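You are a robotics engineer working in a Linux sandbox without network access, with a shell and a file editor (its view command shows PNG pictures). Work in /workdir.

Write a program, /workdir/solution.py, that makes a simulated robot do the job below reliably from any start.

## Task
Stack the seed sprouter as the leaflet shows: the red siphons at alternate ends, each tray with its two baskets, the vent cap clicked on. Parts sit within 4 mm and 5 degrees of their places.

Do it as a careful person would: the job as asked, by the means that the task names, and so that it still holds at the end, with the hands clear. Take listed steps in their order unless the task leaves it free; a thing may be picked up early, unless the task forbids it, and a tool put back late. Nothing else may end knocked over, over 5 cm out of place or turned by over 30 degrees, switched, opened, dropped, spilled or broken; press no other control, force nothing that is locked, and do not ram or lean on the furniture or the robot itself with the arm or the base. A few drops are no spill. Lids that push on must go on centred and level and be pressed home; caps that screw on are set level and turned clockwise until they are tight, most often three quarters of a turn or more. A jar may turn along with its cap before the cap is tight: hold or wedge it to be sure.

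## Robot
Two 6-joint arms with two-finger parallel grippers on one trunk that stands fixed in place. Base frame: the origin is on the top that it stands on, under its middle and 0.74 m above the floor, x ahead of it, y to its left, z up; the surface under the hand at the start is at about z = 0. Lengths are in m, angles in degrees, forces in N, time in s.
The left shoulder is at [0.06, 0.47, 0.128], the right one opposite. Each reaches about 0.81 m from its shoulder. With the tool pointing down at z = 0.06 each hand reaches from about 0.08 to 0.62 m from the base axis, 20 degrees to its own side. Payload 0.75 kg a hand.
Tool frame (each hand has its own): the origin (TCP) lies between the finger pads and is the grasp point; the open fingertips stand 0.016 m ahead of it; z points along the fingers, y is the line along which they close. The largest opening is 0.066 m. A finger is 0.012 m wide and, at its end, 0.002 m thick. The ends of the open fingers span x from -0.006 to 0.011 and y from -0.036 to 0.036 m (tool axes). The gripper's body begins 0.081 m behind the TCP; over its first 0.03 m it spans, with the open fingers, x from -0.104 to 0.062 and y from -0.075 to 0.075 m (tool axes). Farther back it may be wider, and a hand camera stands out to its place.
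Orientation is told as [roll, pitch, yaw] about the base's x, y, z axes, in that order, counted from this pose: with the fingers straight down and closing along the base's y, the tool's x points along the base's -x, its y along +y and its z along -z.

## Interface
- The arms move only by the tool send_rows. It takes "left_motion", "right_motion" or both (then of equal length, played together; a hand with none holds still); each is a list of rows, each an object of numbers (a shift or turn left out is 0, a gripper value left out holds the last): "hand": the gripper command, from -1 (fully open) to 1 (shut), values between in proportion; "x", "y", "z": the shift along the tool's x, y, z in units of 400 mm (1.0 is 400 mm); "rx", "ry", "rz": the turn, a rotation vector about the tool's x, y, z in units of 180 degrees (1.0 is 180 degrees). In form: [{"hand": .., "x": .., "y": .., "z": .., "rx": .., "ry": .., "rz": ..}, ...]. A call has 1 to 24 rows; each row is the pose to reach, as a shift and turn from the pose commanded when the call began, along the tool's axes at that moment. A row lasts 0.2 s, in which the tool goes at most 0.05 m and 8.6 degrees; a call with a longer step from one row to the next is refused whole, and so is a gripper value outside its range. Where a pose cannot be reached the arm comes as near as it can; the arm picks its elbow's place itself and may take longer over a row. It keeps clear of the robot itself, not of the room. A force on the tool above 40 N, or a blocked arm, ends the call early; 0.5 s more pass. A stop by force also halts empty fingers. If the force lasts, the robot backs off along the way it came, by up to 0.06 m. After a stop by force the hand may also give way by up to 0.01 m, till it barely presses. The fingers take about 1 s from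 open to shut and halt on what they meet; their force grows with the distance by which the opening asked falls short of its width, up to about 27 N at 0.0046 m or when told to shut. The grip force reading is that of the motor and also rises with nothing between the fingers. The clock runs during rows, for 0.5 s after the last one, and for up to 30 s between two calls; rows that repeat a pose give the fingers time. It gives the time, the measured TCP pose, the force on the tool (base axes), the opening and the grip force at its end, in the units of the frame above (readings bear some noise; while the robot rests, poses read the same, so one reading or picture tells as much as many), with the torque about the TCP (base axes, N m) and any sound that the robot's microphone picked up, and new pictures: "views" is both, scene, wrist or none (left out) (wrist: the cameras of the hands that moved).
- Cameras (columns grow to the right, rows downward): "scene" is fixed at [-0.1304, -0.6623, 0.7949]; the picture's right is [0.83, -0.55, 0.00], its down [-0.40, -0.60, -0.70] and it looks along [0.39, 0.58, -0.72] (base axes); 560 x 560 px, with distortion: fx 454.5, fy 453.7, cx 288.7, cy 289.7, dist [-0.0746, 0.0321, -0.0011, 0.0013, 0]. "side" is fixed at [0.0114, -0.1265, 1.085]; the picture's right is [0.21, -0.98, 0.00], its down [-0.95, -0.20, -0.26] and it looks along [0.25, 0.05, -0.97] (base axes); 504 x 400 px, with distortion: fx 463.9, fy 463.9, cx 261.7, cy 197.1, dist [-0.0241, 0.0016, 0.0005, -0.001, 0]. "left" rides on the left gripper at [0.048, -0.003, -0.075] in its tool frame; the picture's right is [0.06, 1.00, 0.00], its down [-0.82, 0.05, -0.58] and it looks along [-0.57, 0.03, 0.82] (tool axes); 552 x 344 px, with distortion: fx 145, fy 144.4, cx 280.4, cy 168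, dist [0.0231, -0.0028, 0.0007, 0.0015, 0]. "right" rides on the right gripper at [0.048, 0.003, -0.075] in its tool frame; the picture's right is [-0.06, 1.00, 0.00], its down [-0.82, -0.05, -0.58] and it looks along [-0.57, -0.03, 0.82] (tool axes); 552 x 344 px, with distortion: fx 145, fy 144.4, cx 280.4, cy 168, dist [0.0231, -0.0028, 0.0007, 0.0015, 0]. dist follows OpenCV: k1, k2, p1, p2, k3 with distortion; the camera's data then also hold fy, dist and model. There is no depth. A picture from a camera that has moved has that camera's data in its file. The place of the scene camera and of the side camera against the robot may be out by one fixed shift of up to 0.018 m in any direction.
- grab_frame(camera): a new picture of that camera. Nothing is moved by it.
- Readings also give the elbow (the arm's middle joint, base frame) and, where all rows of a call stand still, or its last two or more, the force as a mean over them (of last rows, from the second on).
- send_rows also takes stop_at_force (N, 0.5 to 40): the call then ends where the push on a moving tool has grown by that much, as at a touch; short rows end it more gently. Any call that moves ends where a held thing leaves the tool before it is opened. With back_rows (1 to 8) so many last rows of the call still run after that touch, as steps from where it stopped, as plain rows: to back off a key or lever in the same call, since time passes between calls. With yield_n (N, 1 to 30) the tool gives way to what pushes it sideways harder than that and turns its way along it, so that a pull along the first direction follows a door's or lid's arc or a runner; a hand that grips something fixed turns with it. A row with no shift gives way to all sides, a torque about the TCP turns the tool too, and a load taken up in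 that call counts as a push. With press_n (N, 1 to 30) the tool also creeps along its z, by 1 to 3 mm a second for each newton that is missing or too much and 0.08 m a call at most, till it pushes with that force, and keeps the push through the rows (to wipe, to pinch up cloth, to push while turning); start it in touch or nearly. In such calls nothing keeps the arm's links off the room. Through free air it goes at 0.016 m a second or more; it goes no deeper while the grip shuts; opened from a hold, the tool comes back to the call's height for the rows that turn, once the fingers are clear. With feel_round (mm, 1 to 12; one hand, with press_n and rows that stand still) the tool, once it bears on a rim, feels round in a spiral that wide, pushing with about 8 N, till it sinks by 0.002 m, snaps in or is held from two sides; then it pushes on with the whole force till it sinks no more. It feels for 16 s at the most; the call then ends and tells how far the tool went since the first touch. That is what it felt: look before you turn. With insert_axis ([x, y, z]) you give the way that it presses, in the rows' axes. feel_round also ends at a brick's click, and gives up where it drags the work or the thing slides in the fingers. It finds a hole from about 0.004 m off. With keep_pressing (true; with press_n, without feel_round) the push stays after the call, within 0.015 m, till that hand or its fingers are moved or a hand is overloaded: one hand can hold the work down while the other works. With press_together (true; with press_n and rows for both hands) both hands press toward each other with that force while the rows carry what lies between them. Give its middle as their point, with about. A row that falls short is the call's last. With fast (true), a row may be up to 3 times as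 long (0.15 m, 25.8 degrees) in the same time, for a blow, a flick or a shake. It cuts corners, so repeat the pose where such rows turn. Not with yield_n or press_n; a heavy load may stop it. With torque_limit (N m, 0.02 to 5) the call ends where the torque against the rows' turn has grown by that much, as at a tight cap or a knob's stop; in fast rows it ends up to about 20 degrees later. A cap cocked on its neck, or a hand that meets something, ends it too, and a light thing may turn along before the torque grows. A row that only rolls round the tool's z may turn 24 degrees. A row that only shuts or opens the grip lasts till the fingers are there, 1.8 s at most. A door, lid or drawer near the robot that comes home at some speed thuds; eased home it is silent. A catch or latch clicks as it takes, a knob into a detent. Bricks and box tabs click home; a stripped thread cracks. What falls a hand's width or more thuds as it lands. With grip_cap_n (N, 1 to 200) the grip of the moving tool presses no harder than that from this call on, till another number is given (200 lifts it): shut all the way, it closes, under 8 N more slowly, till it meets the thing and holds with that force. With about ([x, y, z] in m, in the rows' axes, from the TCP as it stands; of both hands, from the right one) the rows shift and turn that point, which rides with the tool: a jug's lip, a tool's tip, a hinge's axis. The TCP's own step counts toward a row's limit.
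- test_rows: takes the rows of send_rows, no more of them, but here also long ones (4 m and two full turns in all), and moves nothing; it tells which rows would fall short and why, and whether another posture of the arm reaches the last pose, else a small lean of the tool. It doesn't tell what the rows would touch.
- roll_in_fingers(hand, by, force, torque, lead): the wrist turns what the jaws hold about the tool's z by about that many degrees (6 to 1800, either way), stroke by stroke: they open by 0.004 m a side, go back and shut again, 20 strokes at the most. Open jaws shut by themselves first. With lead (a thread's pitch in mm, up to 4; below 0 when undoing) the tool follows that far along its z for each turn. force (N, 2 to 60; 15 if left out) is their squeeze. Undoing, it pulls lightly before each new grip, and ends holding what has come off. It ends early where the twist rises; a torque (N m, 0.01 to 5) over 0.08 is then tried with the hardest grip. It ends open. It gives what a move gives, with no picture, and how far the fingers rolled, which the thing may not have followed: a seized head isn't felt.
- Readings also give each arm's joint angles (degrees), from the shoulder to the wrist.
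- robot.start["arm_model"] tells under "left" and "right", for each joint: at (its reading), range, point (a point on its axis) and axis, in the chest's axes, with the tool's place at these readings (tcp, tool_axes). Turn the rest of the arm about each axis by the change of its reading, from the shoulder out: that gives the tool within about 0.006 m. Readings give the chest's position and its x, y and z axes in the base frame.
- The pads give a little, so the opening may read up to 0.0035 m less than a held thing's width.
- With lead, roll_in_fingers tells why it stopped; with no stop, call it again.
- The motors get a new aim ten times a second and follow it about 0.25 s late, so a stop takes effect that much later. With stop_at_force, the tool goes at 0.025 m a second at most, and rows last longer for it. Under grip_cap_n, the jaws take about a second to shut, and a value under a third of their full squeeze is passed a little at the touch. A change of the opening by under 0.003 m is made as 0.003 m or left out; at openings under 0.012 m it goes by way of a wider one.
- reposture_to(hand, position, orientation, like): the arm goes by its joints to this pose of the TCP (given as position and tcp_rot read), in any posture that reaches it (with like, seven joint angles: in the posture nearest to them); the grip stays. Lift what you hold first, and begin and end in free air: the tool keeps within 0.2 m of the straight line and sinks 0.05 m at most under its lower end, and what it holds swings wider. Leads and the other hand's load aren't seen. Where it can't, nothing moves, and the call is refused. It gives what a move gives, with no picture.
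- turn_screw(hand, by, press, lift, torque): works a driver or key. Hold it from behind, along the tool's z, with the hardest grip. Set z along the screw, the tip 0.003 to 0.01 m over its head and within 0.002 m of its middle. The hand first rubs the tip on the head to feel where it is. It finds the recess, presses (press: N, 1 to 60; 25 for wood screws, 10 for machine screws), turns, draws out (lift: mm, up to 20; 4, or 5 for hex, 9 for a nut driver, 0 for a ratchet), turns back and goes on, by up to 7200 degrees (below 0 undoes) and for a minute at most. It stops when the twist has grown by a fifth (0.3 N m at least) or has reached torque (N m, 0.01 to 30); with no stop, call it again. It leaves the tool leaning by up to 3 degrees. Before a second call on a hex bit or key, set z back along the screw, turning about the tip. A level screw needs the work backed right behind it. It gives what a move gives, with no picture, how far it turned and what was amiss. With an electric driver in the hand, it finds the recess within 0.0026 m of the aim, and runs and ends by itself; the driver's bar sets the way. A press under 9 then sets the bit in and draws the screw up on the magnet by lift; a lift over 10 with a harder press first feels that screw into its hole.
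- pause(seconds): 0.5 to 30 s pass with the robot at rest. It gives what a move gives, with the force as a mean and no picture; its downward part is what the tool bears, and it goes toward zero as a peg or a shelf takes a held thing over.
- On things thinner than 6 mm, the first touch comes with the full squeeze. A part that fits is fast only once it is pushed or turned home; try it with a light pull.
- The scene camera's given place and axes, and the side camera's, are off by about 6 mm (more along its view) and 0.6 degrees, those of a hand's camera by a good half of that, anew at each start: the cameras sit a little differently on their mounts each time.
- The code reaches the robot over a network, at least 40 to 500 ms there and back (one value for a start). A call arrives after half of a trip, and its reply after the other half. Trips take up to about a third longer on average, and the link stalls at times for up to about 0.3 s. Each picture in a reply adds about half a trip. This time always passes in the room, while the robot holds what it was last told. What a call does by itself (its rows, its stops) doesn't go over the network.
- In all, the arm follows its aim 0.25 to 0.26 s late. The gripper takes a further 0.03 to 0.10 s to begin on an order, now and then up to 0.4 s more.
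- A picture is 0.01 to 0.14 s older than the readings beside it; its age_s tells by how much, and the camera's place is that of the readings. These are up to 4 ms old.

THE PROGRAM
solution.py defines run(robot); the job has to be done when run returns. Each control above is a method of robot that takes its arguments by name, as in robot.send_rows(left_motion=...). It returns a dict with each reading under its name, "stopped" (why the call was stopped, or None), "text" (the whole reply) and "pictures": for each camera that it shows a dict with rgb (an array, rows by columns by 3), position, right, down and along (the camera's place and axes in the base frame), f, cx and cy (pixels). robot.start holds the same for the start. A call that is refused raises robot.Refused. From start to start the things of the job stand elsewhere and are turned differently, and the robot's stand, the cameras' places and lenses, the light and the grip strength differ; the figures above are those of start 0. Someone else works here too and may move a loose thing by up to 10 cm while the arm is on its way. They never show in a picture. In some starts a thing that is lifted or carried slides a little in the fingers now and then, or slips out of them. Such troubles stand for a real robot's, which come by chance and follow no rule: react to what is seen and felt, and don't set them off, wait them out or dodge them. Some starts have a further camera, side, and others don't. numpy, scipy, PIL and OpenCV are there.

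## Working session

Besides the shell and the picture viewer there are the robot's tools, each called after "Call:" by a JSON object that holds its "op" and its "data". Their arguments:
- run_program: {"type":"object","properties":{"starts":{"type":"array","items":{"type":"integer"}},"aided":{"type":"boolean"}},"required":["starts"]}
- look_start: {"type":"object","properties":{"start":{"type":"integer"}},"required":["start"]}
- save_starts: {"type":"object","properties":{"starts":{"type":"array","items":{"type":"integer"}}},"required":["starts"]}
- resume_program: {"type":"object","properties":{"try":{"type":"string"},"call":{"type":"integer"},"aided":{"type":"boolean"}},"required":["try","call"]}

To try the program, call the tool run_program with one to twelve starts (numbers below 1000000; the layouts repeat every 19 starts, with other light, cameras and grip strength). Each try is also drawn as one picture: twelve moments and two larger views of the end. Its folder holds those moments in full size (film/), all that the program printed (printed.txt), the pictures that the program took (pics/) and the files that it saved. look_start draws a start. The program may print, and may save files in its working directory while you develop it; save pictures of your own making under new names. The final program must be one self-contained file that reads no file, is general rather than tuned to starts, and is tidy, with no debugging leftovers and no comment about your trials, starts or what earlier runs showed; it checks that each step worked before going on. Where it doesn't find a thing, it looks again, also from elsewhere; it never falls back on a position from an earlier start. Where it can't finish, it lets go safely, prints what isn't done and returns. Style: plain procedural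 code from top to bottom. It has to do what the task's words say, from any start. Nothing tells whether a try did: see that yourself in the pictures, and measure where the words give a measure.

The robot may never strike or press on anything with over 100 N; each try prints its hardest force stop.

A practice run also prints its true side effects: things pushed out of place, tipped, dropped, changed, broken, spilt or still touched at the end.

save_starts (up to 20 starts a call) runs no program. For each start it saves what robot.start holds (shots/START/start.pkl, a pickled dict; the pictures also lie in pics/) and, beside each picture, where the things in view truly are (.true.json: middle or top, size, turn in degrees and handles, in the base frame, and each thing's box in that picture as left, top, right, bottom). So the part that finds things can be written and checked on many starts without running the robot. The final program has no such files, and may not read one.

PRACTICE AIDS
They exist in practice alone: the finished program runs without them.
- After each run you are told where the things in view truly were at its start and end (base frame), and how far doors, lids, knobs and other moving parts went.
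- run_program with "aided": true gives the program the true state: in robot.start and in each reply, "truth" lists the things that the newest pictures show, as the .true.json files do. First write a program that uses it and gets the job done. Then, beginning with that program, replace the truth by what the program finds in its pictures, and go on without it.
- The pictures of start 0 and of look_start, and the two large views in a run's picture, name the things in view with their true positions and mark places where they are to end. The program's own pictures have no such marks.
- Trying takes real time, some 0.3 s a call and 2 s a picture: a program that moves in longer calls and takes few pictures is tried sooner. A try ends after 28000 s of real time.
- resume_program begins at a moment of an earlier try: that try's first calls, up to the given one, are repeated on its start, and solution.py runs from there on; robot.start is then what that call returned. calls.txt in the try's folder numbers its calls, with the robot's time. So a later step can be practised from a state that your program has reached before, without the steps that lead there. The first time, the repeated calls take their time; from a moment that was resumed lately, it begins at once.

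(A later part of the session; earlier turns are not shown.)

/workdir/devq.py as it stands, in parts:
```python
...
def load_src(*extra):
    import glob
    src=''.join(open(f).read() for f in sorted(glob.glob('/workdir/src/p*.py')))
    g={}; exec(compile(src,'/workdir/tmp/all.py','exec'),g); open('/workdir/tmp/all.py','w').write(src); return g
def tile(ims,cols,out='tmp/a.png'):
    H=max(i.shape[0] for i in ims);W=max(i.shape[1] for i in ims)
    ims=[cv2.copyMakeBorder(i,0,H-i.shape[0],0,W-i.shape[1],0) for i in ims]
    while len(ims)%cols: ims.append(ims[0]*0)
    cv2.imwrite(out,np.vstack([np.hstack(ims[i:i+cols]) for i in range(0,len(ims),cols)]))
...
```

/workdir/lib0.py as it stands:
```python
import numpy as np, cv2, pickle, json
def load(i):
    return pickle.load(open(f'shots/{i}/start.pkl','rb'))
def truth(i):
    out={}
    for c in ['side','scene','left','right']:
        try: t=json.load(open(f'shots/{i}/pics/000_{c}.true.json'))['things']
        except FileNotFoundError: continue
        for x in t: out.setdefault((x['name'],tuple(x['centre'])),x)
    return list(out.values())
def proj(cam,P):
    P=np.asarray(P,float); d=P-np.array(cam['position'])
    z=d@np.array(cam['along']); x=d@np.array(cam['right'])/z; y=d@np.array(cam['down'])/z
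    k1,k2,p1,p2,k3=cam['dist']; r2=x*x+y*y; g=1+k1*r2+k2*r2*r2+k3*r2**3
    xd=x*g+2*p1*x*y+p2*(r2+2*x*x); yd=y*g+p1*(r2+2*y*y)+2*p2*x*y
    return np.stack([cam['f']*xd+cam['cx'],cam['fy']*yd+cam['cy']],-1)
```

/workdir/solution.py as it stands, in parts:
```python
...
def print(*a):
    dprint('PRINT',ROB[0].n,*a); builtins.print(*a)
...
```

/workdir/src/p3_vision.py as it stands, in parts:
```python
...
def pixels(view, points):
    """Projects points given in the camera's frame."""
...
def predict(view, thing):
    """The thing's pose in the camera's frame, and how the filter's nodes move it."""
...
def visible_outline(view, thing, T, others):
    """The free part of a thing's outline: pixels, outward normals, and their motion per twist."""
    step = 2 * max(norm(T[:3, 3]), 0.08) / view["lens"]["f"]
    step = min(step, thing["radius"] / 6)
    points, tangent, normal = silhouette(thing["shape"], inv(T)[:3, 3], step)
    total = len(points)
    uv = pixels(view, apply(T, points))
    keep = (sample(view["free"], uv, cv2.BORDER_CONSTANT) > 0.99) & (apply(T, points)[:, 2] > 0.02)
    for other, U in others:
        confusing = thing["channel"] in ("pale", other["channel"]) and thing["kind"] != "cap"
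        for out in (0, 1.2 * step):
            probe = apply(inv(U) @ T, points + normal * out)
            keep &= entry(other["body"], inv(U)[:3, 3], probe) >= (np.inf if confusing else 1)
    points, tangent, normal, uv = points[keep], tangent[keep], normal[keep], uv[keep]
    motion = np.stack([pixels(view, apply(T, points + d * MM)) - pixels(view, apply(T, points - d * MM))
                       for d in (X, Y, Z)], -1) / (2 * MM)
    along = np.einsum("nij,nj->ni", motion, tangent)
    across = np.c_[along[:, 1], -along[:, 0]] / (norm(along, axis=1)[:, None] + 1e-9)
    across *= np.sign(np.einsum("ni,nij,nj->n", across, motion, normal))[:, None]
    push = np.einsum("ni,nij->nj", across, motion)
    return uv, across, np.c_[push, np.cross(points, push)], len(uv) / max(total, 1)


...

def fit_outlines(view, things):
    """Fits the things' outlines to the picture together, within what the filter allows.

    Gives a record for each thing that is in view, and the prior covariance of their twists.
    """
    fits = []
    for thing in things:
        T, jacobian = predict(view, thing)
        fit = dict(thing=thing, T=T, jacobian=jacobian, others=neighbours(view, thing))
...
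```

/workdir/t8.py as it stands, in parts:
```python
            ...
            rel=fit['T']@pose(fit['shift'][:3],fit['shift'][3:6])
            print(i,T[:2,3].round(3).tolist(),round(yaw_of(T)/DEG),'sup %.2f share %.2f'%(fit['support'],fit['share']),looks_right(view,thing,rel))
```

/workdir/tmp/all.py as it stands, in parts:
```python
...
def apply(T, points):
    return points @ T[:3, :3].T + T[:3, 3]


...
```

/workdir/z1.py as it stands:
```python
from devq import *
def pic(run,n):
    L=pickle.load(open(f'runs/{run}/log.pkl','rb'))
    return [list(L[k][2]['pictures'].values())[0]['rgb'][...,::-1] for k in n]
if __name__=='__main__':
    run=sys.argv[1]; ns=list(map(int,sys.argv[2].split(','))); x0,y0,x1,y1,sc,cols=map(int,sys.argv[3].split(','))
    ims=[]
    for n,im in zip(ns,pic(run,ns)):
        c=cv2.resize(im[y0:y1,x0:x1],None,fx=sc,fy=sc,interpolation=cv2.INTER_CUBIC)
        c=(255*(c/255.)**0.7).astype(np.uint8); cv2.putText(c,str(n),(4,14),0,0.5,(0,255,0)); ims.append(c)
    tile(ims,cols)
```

```bash
cd /workdir && export OMP_NUM_THREADS=1 && python z1.py 014_start0 179,181,185,187,190,192,198,200,224,227 180,40,380,220,3,4 && cut -c1-240 runs/014_start0/dbg.txt | sed -n 140,330p | grep -n -A40 "PICK siphon" | cut -c1-220 | head -120
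```

```text
25:PICK siphon [0.135, -0.032, 0.0] right (0, 16, (3.4), (1.9)) call 299 t 558.2
26-   look 305 thing 0.89/1.00 base -   TRUE [0.126, -0.032] yaw 75.0 tilt 0 z [0.0, 0.029]
27-   look 307 thing 0.91/1.00 base -   TRUE [0.126, -0.032] yaw 75.0 tilt 0 z [0.0, 0.029]
28-   settle 1 [  0.6  -0.7  -1.2 | -0.1  -0.3  -0.7] -> [  0.8  -0.7  -0.7 | -0.2  -0.4   0.0]
29-   settle 2 [  0.0   0.3  -0.8 | -0.1  -0.4  -0.1] -> [ -0.8   0.6  -0.1 | -0.1  -0.2  -0.1]
30-   grip 18.1
31-   look 313 thing 1.00/0.49 base -  SLID[ -0.2   1.1   0.5 |  0.4  -1.3   0.2] TRUE [0.126, -0.032] yaw 75.0 tilt 0 z [0.0, 0.029]
32-   look 315 thing 0.90/0.48 base -  d[ -0.2  -0.1  -0.1 |  0.3   1.4   0.2] TRUE [0.126, -0.032] yaw 75.0 tilt 0 z [0.059, 0.088]
33-  PLACE on tray call 315
34-   look 317 thing 0.95/0.51 base 1.00/0.33 rel[ -0.7  -1.8  57.9 | -0.2  -1.5   0.4] d[  0.1  -0.2   0.1 | -0.3  -1.5   0.3] TRUE [0.234, 0.045] yaw 150.0 tilt 1 z [0.154, 0.184]
35-  LOWER nudge [0. 0. 0.]
36-   look 319 thing 0.81/0.19 base 0.84/0.26 rel[  1.1   0.2  18.8 | -0.1  -0.9  -0.1] d[ -0.1   0.0   0.1 | -0.0  -0.7  -0.2] TRUE [0.233, 0.048] yaw 150.0 tilt 1 z [0.115, 0.144]
37-   settle 12 [ -0.0  -0.9   1.1 | -0.2   0.0   0.1] -> [ -1.0  -1.2  -2.4 | -0.4   0.0  -0.0]
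38-   dip 332 rel[  4.1  -0.5  17.6 |  0.3  -1.0  -0.0] F [-2.6, -6.9, 10.0]
39-   look 333 thing 1.00/0.19 base 0.80/0.24 rel[  4.0  -0.6  18.0 |  0.3  -1.4   0.0] d[ -0.1  -0.0   0.4 |  0.0  -0.4   0.1] TRUE [0.234, 0.05] yaw 150.0 tilt 6 z [0.113, 0.144]
40-   look 335 thing 1.00/0.17 base 0.89/0.23 rel[  3.8  -1.2  22.3 |  0.3  -1.8  -0.3] d[ -0.2  -0.0   0.5 |  0.0  -0.6  -0.0] TRUE [0.234, 0.05] yaw 149.0 tilt 7 z [0.117, 0.148]
41-  LOWER nudge [1.5 0.  0. ]
42-   look 337 thing 1.00/0.16 base 0.78/0.26 rel[  1.8  -1.0  19.2 | -0.0  -0.4  -0.3] d[ -0.2  -0.0   0.3 |  0.0  -0.4  -0.1] TRUE [0.234, 0.048] yaw 149.0 tilt 9 z [0.113, 0.145]
43-   settle 6 [ -1.0   0.2   0.7 |  0.3  -0.1   0.3] -> [  0.2  -0.4   0.5 | -0.1  -0.2   0.0]
44-   dip 344 rel[  4.8   1.3  16.0 |  0.5  -0.7  -0.1] F [-4.5, -10.3, 7.8]
45-   look 345 thing 0.84/0.19 base 1.00/0.25 rel[  4.4   1.2  16.7 |  0.5  -1.4  -0.2] d[ -0.2  -0.0   0.6 |  0.1  -0.6  -0.1] TRUE [0.233, 0.051] yaw 149.0 tilt 20 z [0.109, 0.145]
46-   look 347 thing 1.00/0.17 base 0.76/0.24 rel[ -2.0   0.0  25.3 | -1.9   8.0   0.3] SLID[ -5.4  -1.3   2.7 | -2.4   9.1   0.3] TRUE [0.232, 0.051] yaw 149.0 tilt 21 z [0.114, 0.151]
47-  LOWER nudge [-1.11  1.01  0.  ]
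48-   look 349 thing 1.00/0.18 base 0.92/0.21 rel[ -0.6   0.7  19.9 | -0.0  -0.0  -0.3] d[  0.1   0.1   0.1 |  0.0   0.0  -0.2] TRUE [0.232, 0.051] yaw 148.0 tilt 13 z [0.111, 0.145]
49-   settle 5 [ -0.4  -0.1   0.0 |  0.6  -0.2   0.4] -> [  0.2  -0.2  -0.4 |  0.2  -0.1  -0.0]
50-   dip 355 rel[  1.5   1.4  18.6 |  0.2  -0.6  -0.0] F [-5.0, -10.8, 7.9]
51-   look 356 thing 0.83/0.18 base 1.00/0.20 rel[  0.9   1.2  18.7 | -0.3   1.2  -0.1] d[ -0.6  -0.2   0.1 | -0.5   1.8  -0.1] TRUE [0.232, 0.052] yaw 148.0 tilt 18 z [0.109, 0.145]
52-   look 358 thing 1.00/0.18 base 1.00/0.20 rel[  1.5   1.0  24.1 | -0.9   3.3   0.1] d[ -0.8  -0.2   0.1 | -0.6   2.2  -0.1] TRUE [0.232, 0.053] yaw 148.0 tilt 18 z [0.114, 0.15]
53-  LOWER nudge [ 0.13 -1.49  0.  ]
54-   look 360 thing 0.79/0.18 base 1.00/0.18 rel[  0.2  -1.2  19.6 | -0.4   1.8   0.1] d[ -0.5  -0.1   0.0 | -0.5   1.9   0.0] TRUE [0.234, 0.052] yaw 148.0 tilt 15 z [0.111, 0.145]
55-   settle 10 [  0.4   0.2   0.8 |  2.5  -0.4  -0.1] -> [ -0.1   0.4  -1.1 |  0.1   0.3  -0.1]
56-   dip 371 rel[  1.8  -1.7  19.0 | -0.1  -0.6  -0.1] F [-4.5, -9.3, 10.3]
57-   look 372 thing 1.00/0.18 base 1.00/0.17 rel[  1.5  -1.9  19.0 | -0.5   0.5  -0.0] d[ -0.3  -0.2  -0.0 | -0.4   1.1   0.1] TRUE [0.235, 0.053] yaw 147.0 tilt 13 z [0.111, 0.145]
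58-   look 374 thing 0.79/0.18 base 1.00/0.18 rel[  0.6  -2.1  22.2 | -1.0   2.2   0.3] d[ -0.2  -0.1  -0.1 | -0.2   1.1   0.1] TRUE [0.235, 0.052] yaw 148.0 tilt 14 z [0.114, 0.148]
59-  LOWER nudge [0.91 1.19 0.  ]
60-   look 376 thing 0.83/0.17 base 1.00/0.17 rel[  0.8   0.3  19.3 | -0.5   1.2   0.2] d[ -0.3  -0.1  -0.1 | -0.2   1.2  -0.0] TRUE [0.233, 0.053] yaw 147.0 tilt 11 z [0.111, 0.145]
61-   settle 6 [ -0.7   0.6   1.0 |  1.9  -0.1  -0.2] -> [  0.1  -0.2  -1.0 | -0.1  -0.2   0.0]
62-   dip 383 rel[  3.2   1.2  18.6 |  0.2  -0.6  -0.2] F [-5.0, -14.3, 10.6]
63-   look 384 thing 0.85/0.18 base 1.00/0.16 rel[  2.6   1.2  18.6 |  0.1   0.6  -0.1] d[ -0.4  -0.0  -0.0 | -0.1   1.2   0.1] TRUE [0.232, 0.055] yaw 147.0 tilt 11 z [0.111, 0.145]
64-   look 386 thing 0.81/0.20 base 1.00/0.18 rel[  2.4   0.7  24.4 | -0.1   1.8   0.1] d[ -0.3   0.0  -0.0 | -0.1   1.0  -0.0] TRUE [0.233, 0.056] yaw 147.0 tilt 12 z [0.117, 0.151]
65-PRINT 386 the siphon does not go home; trying again
--
74:PICK siphon [0.127, 0.151, 0.0] left (0, 8, (1.4), (2.2)) call 399 t 720.6
75-   look 405 thing 1.00/1.00 base -   TRUE [0.119, 0.153] yaw 161.0 tilt 0 z [0.0, 0.029]
76-   look 407 thing 0.89/1.00 base -   TRUE [0.119, 0.153] yaw 161.0 tilt 0 z [0.0, 0.029]
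77-   settle 1 [  0.1  -1.6  -0.5 | -0.1  -0.2   1.3] -> [ -0.8  -0.4   0.1 |  0.1   0.1   0.2]
78-   settle 2 [ -0.4  -0.9   0.8 |  0.1  -0.1  -0.0] -> [ -0.3   0.4   1.1 |  0.5  -0.2  -0.2]
79-   grip 17.9
80-   look 413 thing 1.00/0.42 base -  d[  0.2  -0.9  -0.1 | -0.8  -0.8   0.0] TRUE [0.118, 0.152] yaw 161.0 tilt 0 z [0.0, 0.029]
81-   look 415 thing 1.00/0.43 base -  d[ -0.1  -0.3  -0.2 | -0.1  -0.5  -0.1] TRUE [0.118, 0.151] yaw 161.0 tilt 0 z [0.061, 0.09]
82-  PLACE on tray call 415
83-   look 419 thing 1.00/0.42 base 0.84/0.31 rel[  2.3  -0.5  60.5 | -0.4  -0.2  -0.0] d[  0.4   0.2  -0.1 | -0.2  -0.3   0.2] TRUE [0.233, 0.047] yaw 113.0 tilt 2 z [0.156, 0.186]
84-  LOWER nudge [0. 0. 0.]
85-   look 421 thing 1.00/0.20 base 1.00/0.28 rel[  0.9  -0.2  19.0 |  0.2   0.0   0.2] d[  0.0  -0.0  -0.1 |  0.2  -0.2  -0.0] TRUE [0.231, 0.047] yaw 114.0 tilt 2 z [0.114, 0.144]
86-   settle 6 [ -0.6  -0.7   1.0 | -0.9  -0.5  -0.2] -> [  0.2   0.2  -0.7 |  0.1  -0.3  -0.0]
87-   dip 428 rel[ -0.1  -0.1   4.5 |  1.0  -0.1   0.1] F [-3.5, 7.6, -0.4]
88-   look 430 thing - base 1.00/0.25 rel[ -0.3  -0.8   1.4 | -0.6   0.6  -0.1] d[ -0.0  -0.0   0.0 | -0.0  -0.0   0.0] TRUE [0.231, 0.046] yaw 113.0 tilt 3 z [0.097, 0.127]
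89-   look 433 thing 0.91/1.00 base 1.00/0.36 rel[ -0.1  -1.1   0.8 |  0.7  -0.1  -0.2]  TRUE [0.23, 0.045] yaw 113.0 tilt 0 z [0.097, 0.126]
90-  DONE siphon True
91-PICK tray [0.098, 0.227, -0.0] left (-90, 0, 0, (0.2)) call 433 t 799.9
92-   look 437 thing 1.00/0.68 base -   TRUE [0.09, 0.227] yaw 34.0 tilt 0 z [0.0, 0.046]
93-   look 439 thing 0.89/0.64 base -   TRUE [0.09, 0.227] yaw 34.0 tilt 0 z [0.0, 0.046]
94-   settle 1 [  1.2  -0.3  -0.3 |  0.2   0.1   0.1] -> [  0.6  -0.5  -0.0 |  0.3   0.3   0.4]
95-   grip 5.1
96-   look 443 thing 0.95/0.54 base -  SLID[ -0.1   0.2  -1.2 | -0.3   0.2   0.1] TRUE [0.091, 0.227] yaw 34.0 tilt 0 z [0.0, 0.046]
97-   look 445 thing 0.96/0.50 base -  d[ -0.0  -0.1   0.0 | -0.1   0.1  -0.1] TRUE [0.091, 0.227] yaw 34.0 tilt 0 z [0.061, 0.108]
98-  PLACE on tray call 445
99-   look 448 thing 0.92/0.21 base 1.00/0.39 rel[  0.2 -28.3  58.2 |  0.0   0.2   0.2] d[  0.0  -0.1  -0.0 | -0.0   0.1  -0.1] TRUE [0.201, -0.02] yaw -90.0 tilt 0 z [0.187, 0.233]
100-  LOWER nudge [0. 0. 0.]
101-   look 450 thing 0.92/0.27 base - rel[  0.2  -0.8   9.9 | -0.3   0.1   0.4] d[  0.0  -0.0  -0.0 | -0.0   0.1  -0.1] TRUE [0.229, -0.02] yaw -90.0 tilt 0 z [0.138, 0.185]
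102-   settle 3 [  1.0   0.4   1.1 | -0.8  -0.5  -0.4] -> [  0.0  -0.2  -0.4 | -0.1   0.1  -0.2]
103-   dip 454 rel[  0.5   0.5   0.8 | -0.0   0.4   0.1] F [-3.6, 10.6, 3.0]
104-   look 455 thing 0.93/0.27 base - rel[  0.4   0.1   0.8 | -0.1   0.4   0.1] d[  0.0  -0.0   0.0 | -0.0  -0.0  -0.0] TRUE [0.23, -0.02] yaw -90.0 tilt 0 z [0.129, 0.175]
105-   look 458 thing 0.98/0.35 base - rel[  0.5  -0.8   0.5 |  0.1   0.3   0.1]  TRUE [0.23, -0.02] yaw -90.0 tilt 0 z [0.129, 0.175]
106-  DONE tray True
107-PICK purple basket [0.362, -0.195, 0.0] right (90, -8, 0, (3.6)) call 458 t 843.6
108-   look 463 thing 1.00/0.73 base -   TRUE [0.353, -0.195] yaw 6.0 tilt 0 z [0.0, 0.03]
109-   look 465 thing 0.96/0.67 base -   TRUE [0.353, -0.195] yaw 6.0 tilt 0 z [0.0, 0.03]
110-   grip 6.9
111-   look 468 thing 1.00/0.56 base -  SLID[ -0.7  -2.4   0.8 | -1.0   0.3  -0.1] TRUE [0.354, -0.195] yaw 6.0 tilt 0 z [0.0, 0.03]
112-   look 470 thing 1.00/0.56 base -  d[ -0.0  -0.0  -0.2 | -0.0   0.6  -0.0] TRUE [0.352, -0.196] yaw 6.0 tilt 0 z [0.06, 0.091]
113-  PLACE on tray call 470
114-   look 472 thing 0.91/0.56 base 0.89/0.45 rel[ -4.5   0.8  59.9 | -0.8  -0.4  -0.2] SLID[  0.1   1.0  -0.2 | -0.8  -0.4   0.0] TRUE [0.229, 0.033] yaw 90.0 tilt 2 z [0.196, 0.229]
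--
157:PICK siphon [0.142, 0.075, 0.0] right (0, -8, (2.6), (1.3)) call 537 t 959.4
158-   detour None
159-PRINT 538 the right arm has no free way; trying again
160:PICK siphon [0.142, 0.075, 0.0] right (0, -8, (2.6), (1.3)) call 540 t 978.0
161-   detour None
162-PRINT 541 the right arm has no free way; trying again
163:PICK siphon [0.142, 0.075, 0.0] right (0, -8, (2.6), (1.3)) call 543 t 995.6
164-   detour None
165-PRINT 544 the right arm has no free way; trying again
166:PICK siphon [0.142, 0.075, 0.0] right (0, -8, (2.6), (1.3)) call 546 t 1013.4
167-   detour None
168-PRINT 547 the right arm has no free way; trying again
169:PICK siphon [0.142, 0.075, 0.0] right (0, -8, (2.6), (1.3)) call 549 t 1032.9
170-   detour None
171-PRINT 550 the right arm has no free way; trying again
172:PICK siphon [0.142, 0.075, 0.0] right (0, -8, (2.6), (1.3)) call 552 t 1053.5
173-   detour None
174-PRINT 553 the right arm has no free way; trying again
175:PICK siphon [0.142, 0.075, 0.0] right (0, -8, (2.6), (1.3)) call 555 t 1071.4
176-   detour None
177-PRINT 556 the right arm has no free way; trying again
178:PICK siphon [0.142, 0.075, 0.0] right (0, -8, (2.6), (1.3)) call 558 t 1089.8
179-   detour None
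180-PRINT 559 the right arm has no free way; trying again
181-PRINT 563 Not stacked: siphon, lid, vent cap
182-END t 1115.3 calls 563 cpu 282.249960402
```

View /workdir/tmp/a.png

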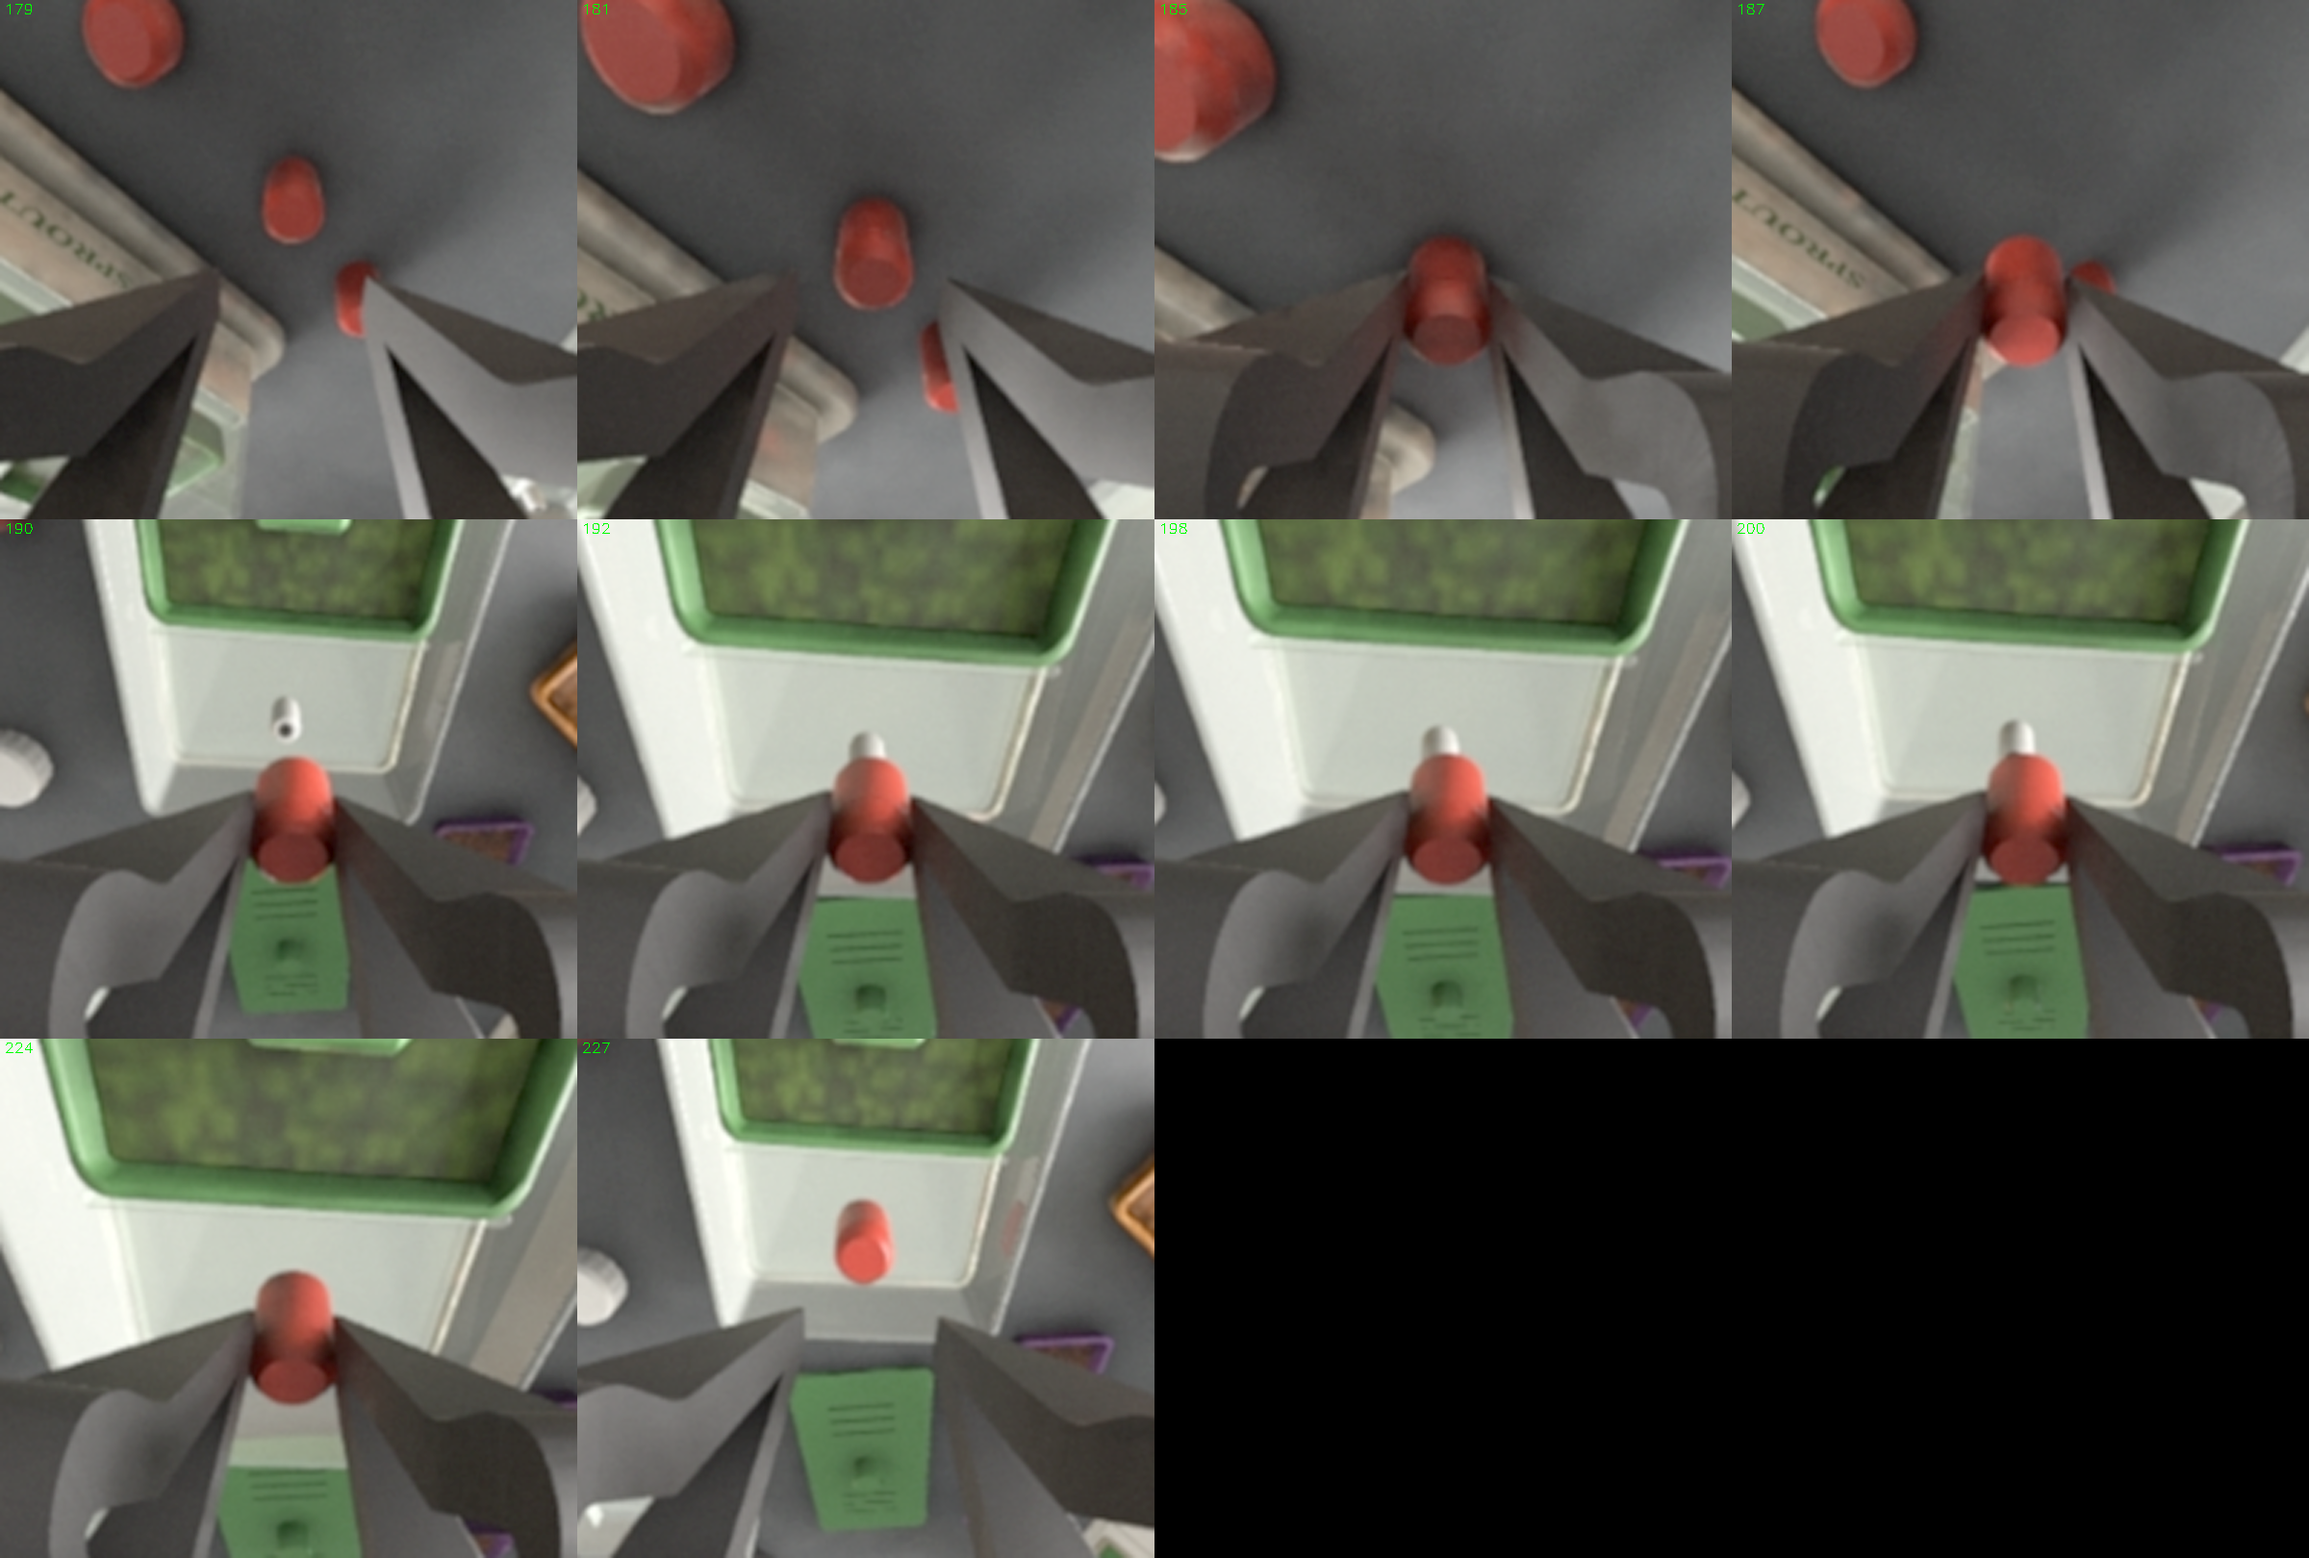

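```bash
cd /workdir && export OMP_NUM_THREADS=1 && cp solution.py tmp/sol014.py && mkdir -p tmp/snap && cat > rp.py <<'EOF'
# deterministic replay of a logged run with the same solution; snapshots the state before each look and pick
import sys,pickle,os,cv2
sol,run=sys.argv[1:3]; last=int(sys.argv[3]) if len(sys.argv)>3 else 10**9
L=pickle.load(open(f'runs/{run}/log.pkl','rb')); src=open(sol).read()
os.makedirs(f'tmp/snap/{run}',exist_ok=True); os.chdir(f'tmp/snap/{run}')
g={'__name__':'s'}; exec(compile(src,'/workdir/'+sol,'exec'),g)
class Fake:
    class Refused(Exception): pass
    start=L[0][2]; n=0
    def __getattr__(s,name):
        def call(**kw):
            s.n+=1
            if s.n>=len(L) or s.n>last: os._exit(0)
            if L[s.n][0]!=name: print('DIVERGED',s.n,name,L[s.n][0]); os._exit(0)
            return L[s.n][2]
        return call
F=Fake()
def snap(tag):
    for t in g['THINGS']: t['fit']=None if tag=='pick' else t.get('fit')
    pickle.dump({k:g[k] for k in ('THINGS','FILTER','ARMS','TABLE','CUR')},open(f'{tag}_{F.n+(tag=="look"):03d}.pkl','wb'))
g['wrapf']('pick',None,lambda robot,plan:(g['CUR'].update(next=plan),snap('pick')))
g['wrapf']('look',None,lambda *a:snap('look'))
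g['run'](F)
EOF
(python rp.py tmp/sol014.py 014_start0 435 &  (python rp.py tmp/sol014.py 014_start5 330; python rp.py tmp/sol014.py 014_start17 330) & wait); ls tmp/snap/*/ | grep pick | tr '\n' ' '; for s in 5 17; do grep -n "PICK siphon" runs/014_start$s/dbg.txt | cut -c1-120| head -8; done
```

```text
the tray is not where it was; trying again
the tray is not where it was; trying again
the siphon does not go home; trying again
the right arm was stopped on its way; trying again
the right arm was stopped on its way; trying again
the right arm was stopped on its way; trying again
the right arm was stopped on its way; trying again
the right arm was stopped on its way; trying again
the right arm was stopped on its way; trying again
the right arm was stopped on its way; trying again
the right arm was stopped on its way
the right arm was stopped on its way
the right arm was stopped on its way
Not stacked: siphon, tray, orange basket, orange basket, siphon, tray, purple basket, purple basket, siphon, lid, vent cap
the siphon does not go home; trying again
the siphon is not where it was; trying again
the siphon is not where it was; trying again
the stack is not where it was; trying again
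the left arm does not reach; trying again
the left arm does not reach; trying again
the left arm does not reach; trying again
the left arm was stopped on its way; trying again
the left arm does not reach
the left arm does not reach
the left arm was stopped on its way
Not stacked: siphon, tray, orange basket, orange basket, siphon, tray, purple basket, purple basket, siphon, lid, vent cap
pick_040.pkl pick_067.pkl pick_073.pkl pick_078.pkl pick_086.pkl pick_095.pkl pick_104.pkl pick_117.pkl pick_125.pkl pick_148.pkl pick_174.pkl pick_227.pkl pick_250.pkl pick_272.pkl pick_299.pkl pick_399.pkl pick_433.pkl pick_040.pkl pick_066.pkl pick_088.pkl pick_117.pkl pick_200.pkl pick_205.pkl pick_212.pkl pick_040.pkl pick_045.pkl pick_050.pkl pick_075.pkl pick_098.pkl pick_123.pkl 56:PICK siphon [0.245, 0.047, 0.0] right (0, 8, (0.4), (1.6)) call 123 t 239.6
49:PICK siphon [0.159, 0.096, 0.0] left (0, 8, 0, (1.3)) call 117 t 197.8
99:PICK siphon [0.135, -0.097, 0.0] left (0, 8, (0.4), (1.3)) call 200 t 330.6
102:PICK siphon [0.09, -0.086, 0.0] right (0, 8, (0.1), (1.6)) call 205 t 359.9
105:PICK siphon [0.115, 0.092, 0.0] left (0, 8, 0, (1.3)) call 212 t 388.3
```

```bash
cd /workdir && export OMP_NUM_THREADS=1 && cat >> devq.py <<'EOF'
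def load_snap(g,run,name):
    S=pickle.load(open(f'/workdir/tmp/snap/{run}/{name}.pkl','rb'))
    g['THINGS'][:]=S['THINGS']; g['FILTER'].update(S['FILTER']); g['ARMS'].update(S['ARMS']); g['TABLE']=S['TABLE']
    for t in g['THINGS']:
        t['shape']=g['SHAPES'].get(t['kind']); t['body']=g['BODIES'][t['kind']]
    return S['CUR']
_L={}
def log_of(run):
    if run not in _L: _L[run]=pickle.load(open(f'/workdir/runs/{run}/log.pkl','rb'))
    return _L[run]
def view_of(g,run,n):
    r=log_of(run)[n][2]; (name,p),=r['pictures'].items(); arm=g['ARMS'][name]
    k=n
    while name+'_position' not in log_of(run)[k][2]: k-=1
    g['take_readings'](arm,log_of(run)[k][2])
    return g['make_view'](arm,p)
def f6(t): return '[%5.1f %5.1f %5.1f |%5.1f %5.1f %5.1f]'%tuple(np.r_[t[:3]*1e3,np.degrees(t[3:6])])
EOF
cat > u1.py <<'EOF'
from devq import *
g=load_src(); globals().update({k:g[k] for k in ('MM','DEG','inv','norm','apply','pixels','predict')})
ims=[]
for run,ns in (('014_start0',(71,128,179,181,185,190,192,305,307,313,317,319,405,407,413,419,421)),):
  for n in ns:
    C=load_snap(g,run,'look_%03d'%n); v=view_of(g,run,n); th=C['thing']
    fits=g['fit_outlines'](v,[th])[0]
    for f in fits: print(n,th['sort'],f6(f['shift']),'edge %.2f'%f['shift'][6],'sup %.2f'%f['support'],'n',len(f['goal']),'rms %.2f'%np.sqrt(np.mean((f['motion']@f['shift']-f['goal'])**2)))
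    g['track'](v)
    sc=6; im=cv2.resize(v['lens']['rgb'][...,::-1],None,fx=sc,fy=sc,interpolation=cv2.INTER_CUBIC)
    T=predict(v,th)[0]
    pts=[(pixels(v,apply(T,g['silhouette'](th['shape'],inv(T)[:3,3],0.0015)[0])),(255,0,0))]
    if 'place' in C:
        B=predict(v,C['place']['base'])[0]
        pts+=[(pixels(v,apply(B,g['disc'](10,z)+[0.065,0,0])),(0,0,255)) for z in (9,26)]
        pts+=[(pixels(v,apply(B,np.array([[0.065,0,0.026]]))),(0,255,0))]
    for uv,c in pts:
        for u in uv: cv2.circle(im,tuple(np.round((u+0.5)*sc-0.5).astype(int).tolist()),1,c,-1)
    c=np.round(pixels(v,apply(T,np.array([[0,0,0.005]])))[0]*sc).astype(int)
    im=im[c[1]-240:c[1]+200,c[0]-150:c[0]+150].copy(); cv2.putText(im,str(n),(4,14),0,0.5,(0,255,0)); ims.append(im)
tile(ims,6)
EOF
python u1.py
```

```text
71 green basket [ -1.5   1.3   1.9 | -0.0  -0.1  -0.1] edge 1.19 sup 0.00 n 83 rms 0.31
128 green basket [  0.4   2.9   0.7 | -1.0  -0.1  -0.4] edge 0.94 sup 0.80 n 83 rms 0.75
179 siphon [ -1.5  -0.6  -0.1 |  0.3  -0.3   2.3] edge 0.13 sup 0.86 n 47 rms 0.47
181 siphon [ -1.4   0.0  -0.2 | -0.0  -0.3  -0.8] edge 0.01 sup 0.93 n 66 rms 0.41
185 siphon [  0.5  -0.3  -0.5 | -0.3  -0.9  -0.2] edge -0.18 sup 0.92 n 31 rms 0.39
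190 siphon [  0.1   0.5  -0.2 |  0.3  -0.2  -0.0] edge -0.30 sup 0.93 n 32 rms 0.43
192 siphon [  0.1   0.1  -0.4 |  0.4  -0.4   0.0] edge -0.31 sup 1.00 n 15 rms 0.33
305 siphon [ -0.8  -0.1  -0.1 |  0.5  -0.3   0.2] edge 0.19 sup 0.92 n 50 rms 0.38
307 siphon [  0.3  -0.5  -0.1 |  0.0  -0.1  -0.1] edge 0.00 sup 0.88 n 67 rms 0.46
313 siphon [  0.1   1.1  -0.1 |  0.2  -0.2   0.0] edge 0.13 sup 0.94 n 37 rms 0.53
317 siphon [  0.3  -0.3  -0.2 | -0.7  -1.3  -0.2] edge 0.02 sup 0.95 n 36 rms 0.49
319 siphon [ -0.0   0.1  -0.0 | -0.2  -0.9  -0.2] edge -0.18 sup 0.81 n 15 rms 0.55
405 siphon [  1.6  -1.1   0.1 | -0.2  -0.3  -0.6] edge 0.24 sup 1.00 n 47 rms 0.29
407 siphon [ -0.3  -0.7   0.0 | -0.0  -0.3   1.1] edge 0.17 sup 0.93 n 66 rms 0.41
413 siphon [  0.1  -1.0  -0.0 | -1.2  -1.0  -0.0] edge -0.03 sup 1.00 n 32 rms 0.16
419 siphon [  0.4   0.2   0.0 | -0.4  -0.1  -0.0] edge -0.25 sup 1.00 n 32 rms 0.36
421 siphon [  0.0   0.1  -0.2 |  0.2  -0.3  -0.0] edge -0.14 sup 1.00 n 15 rms 0.18
```

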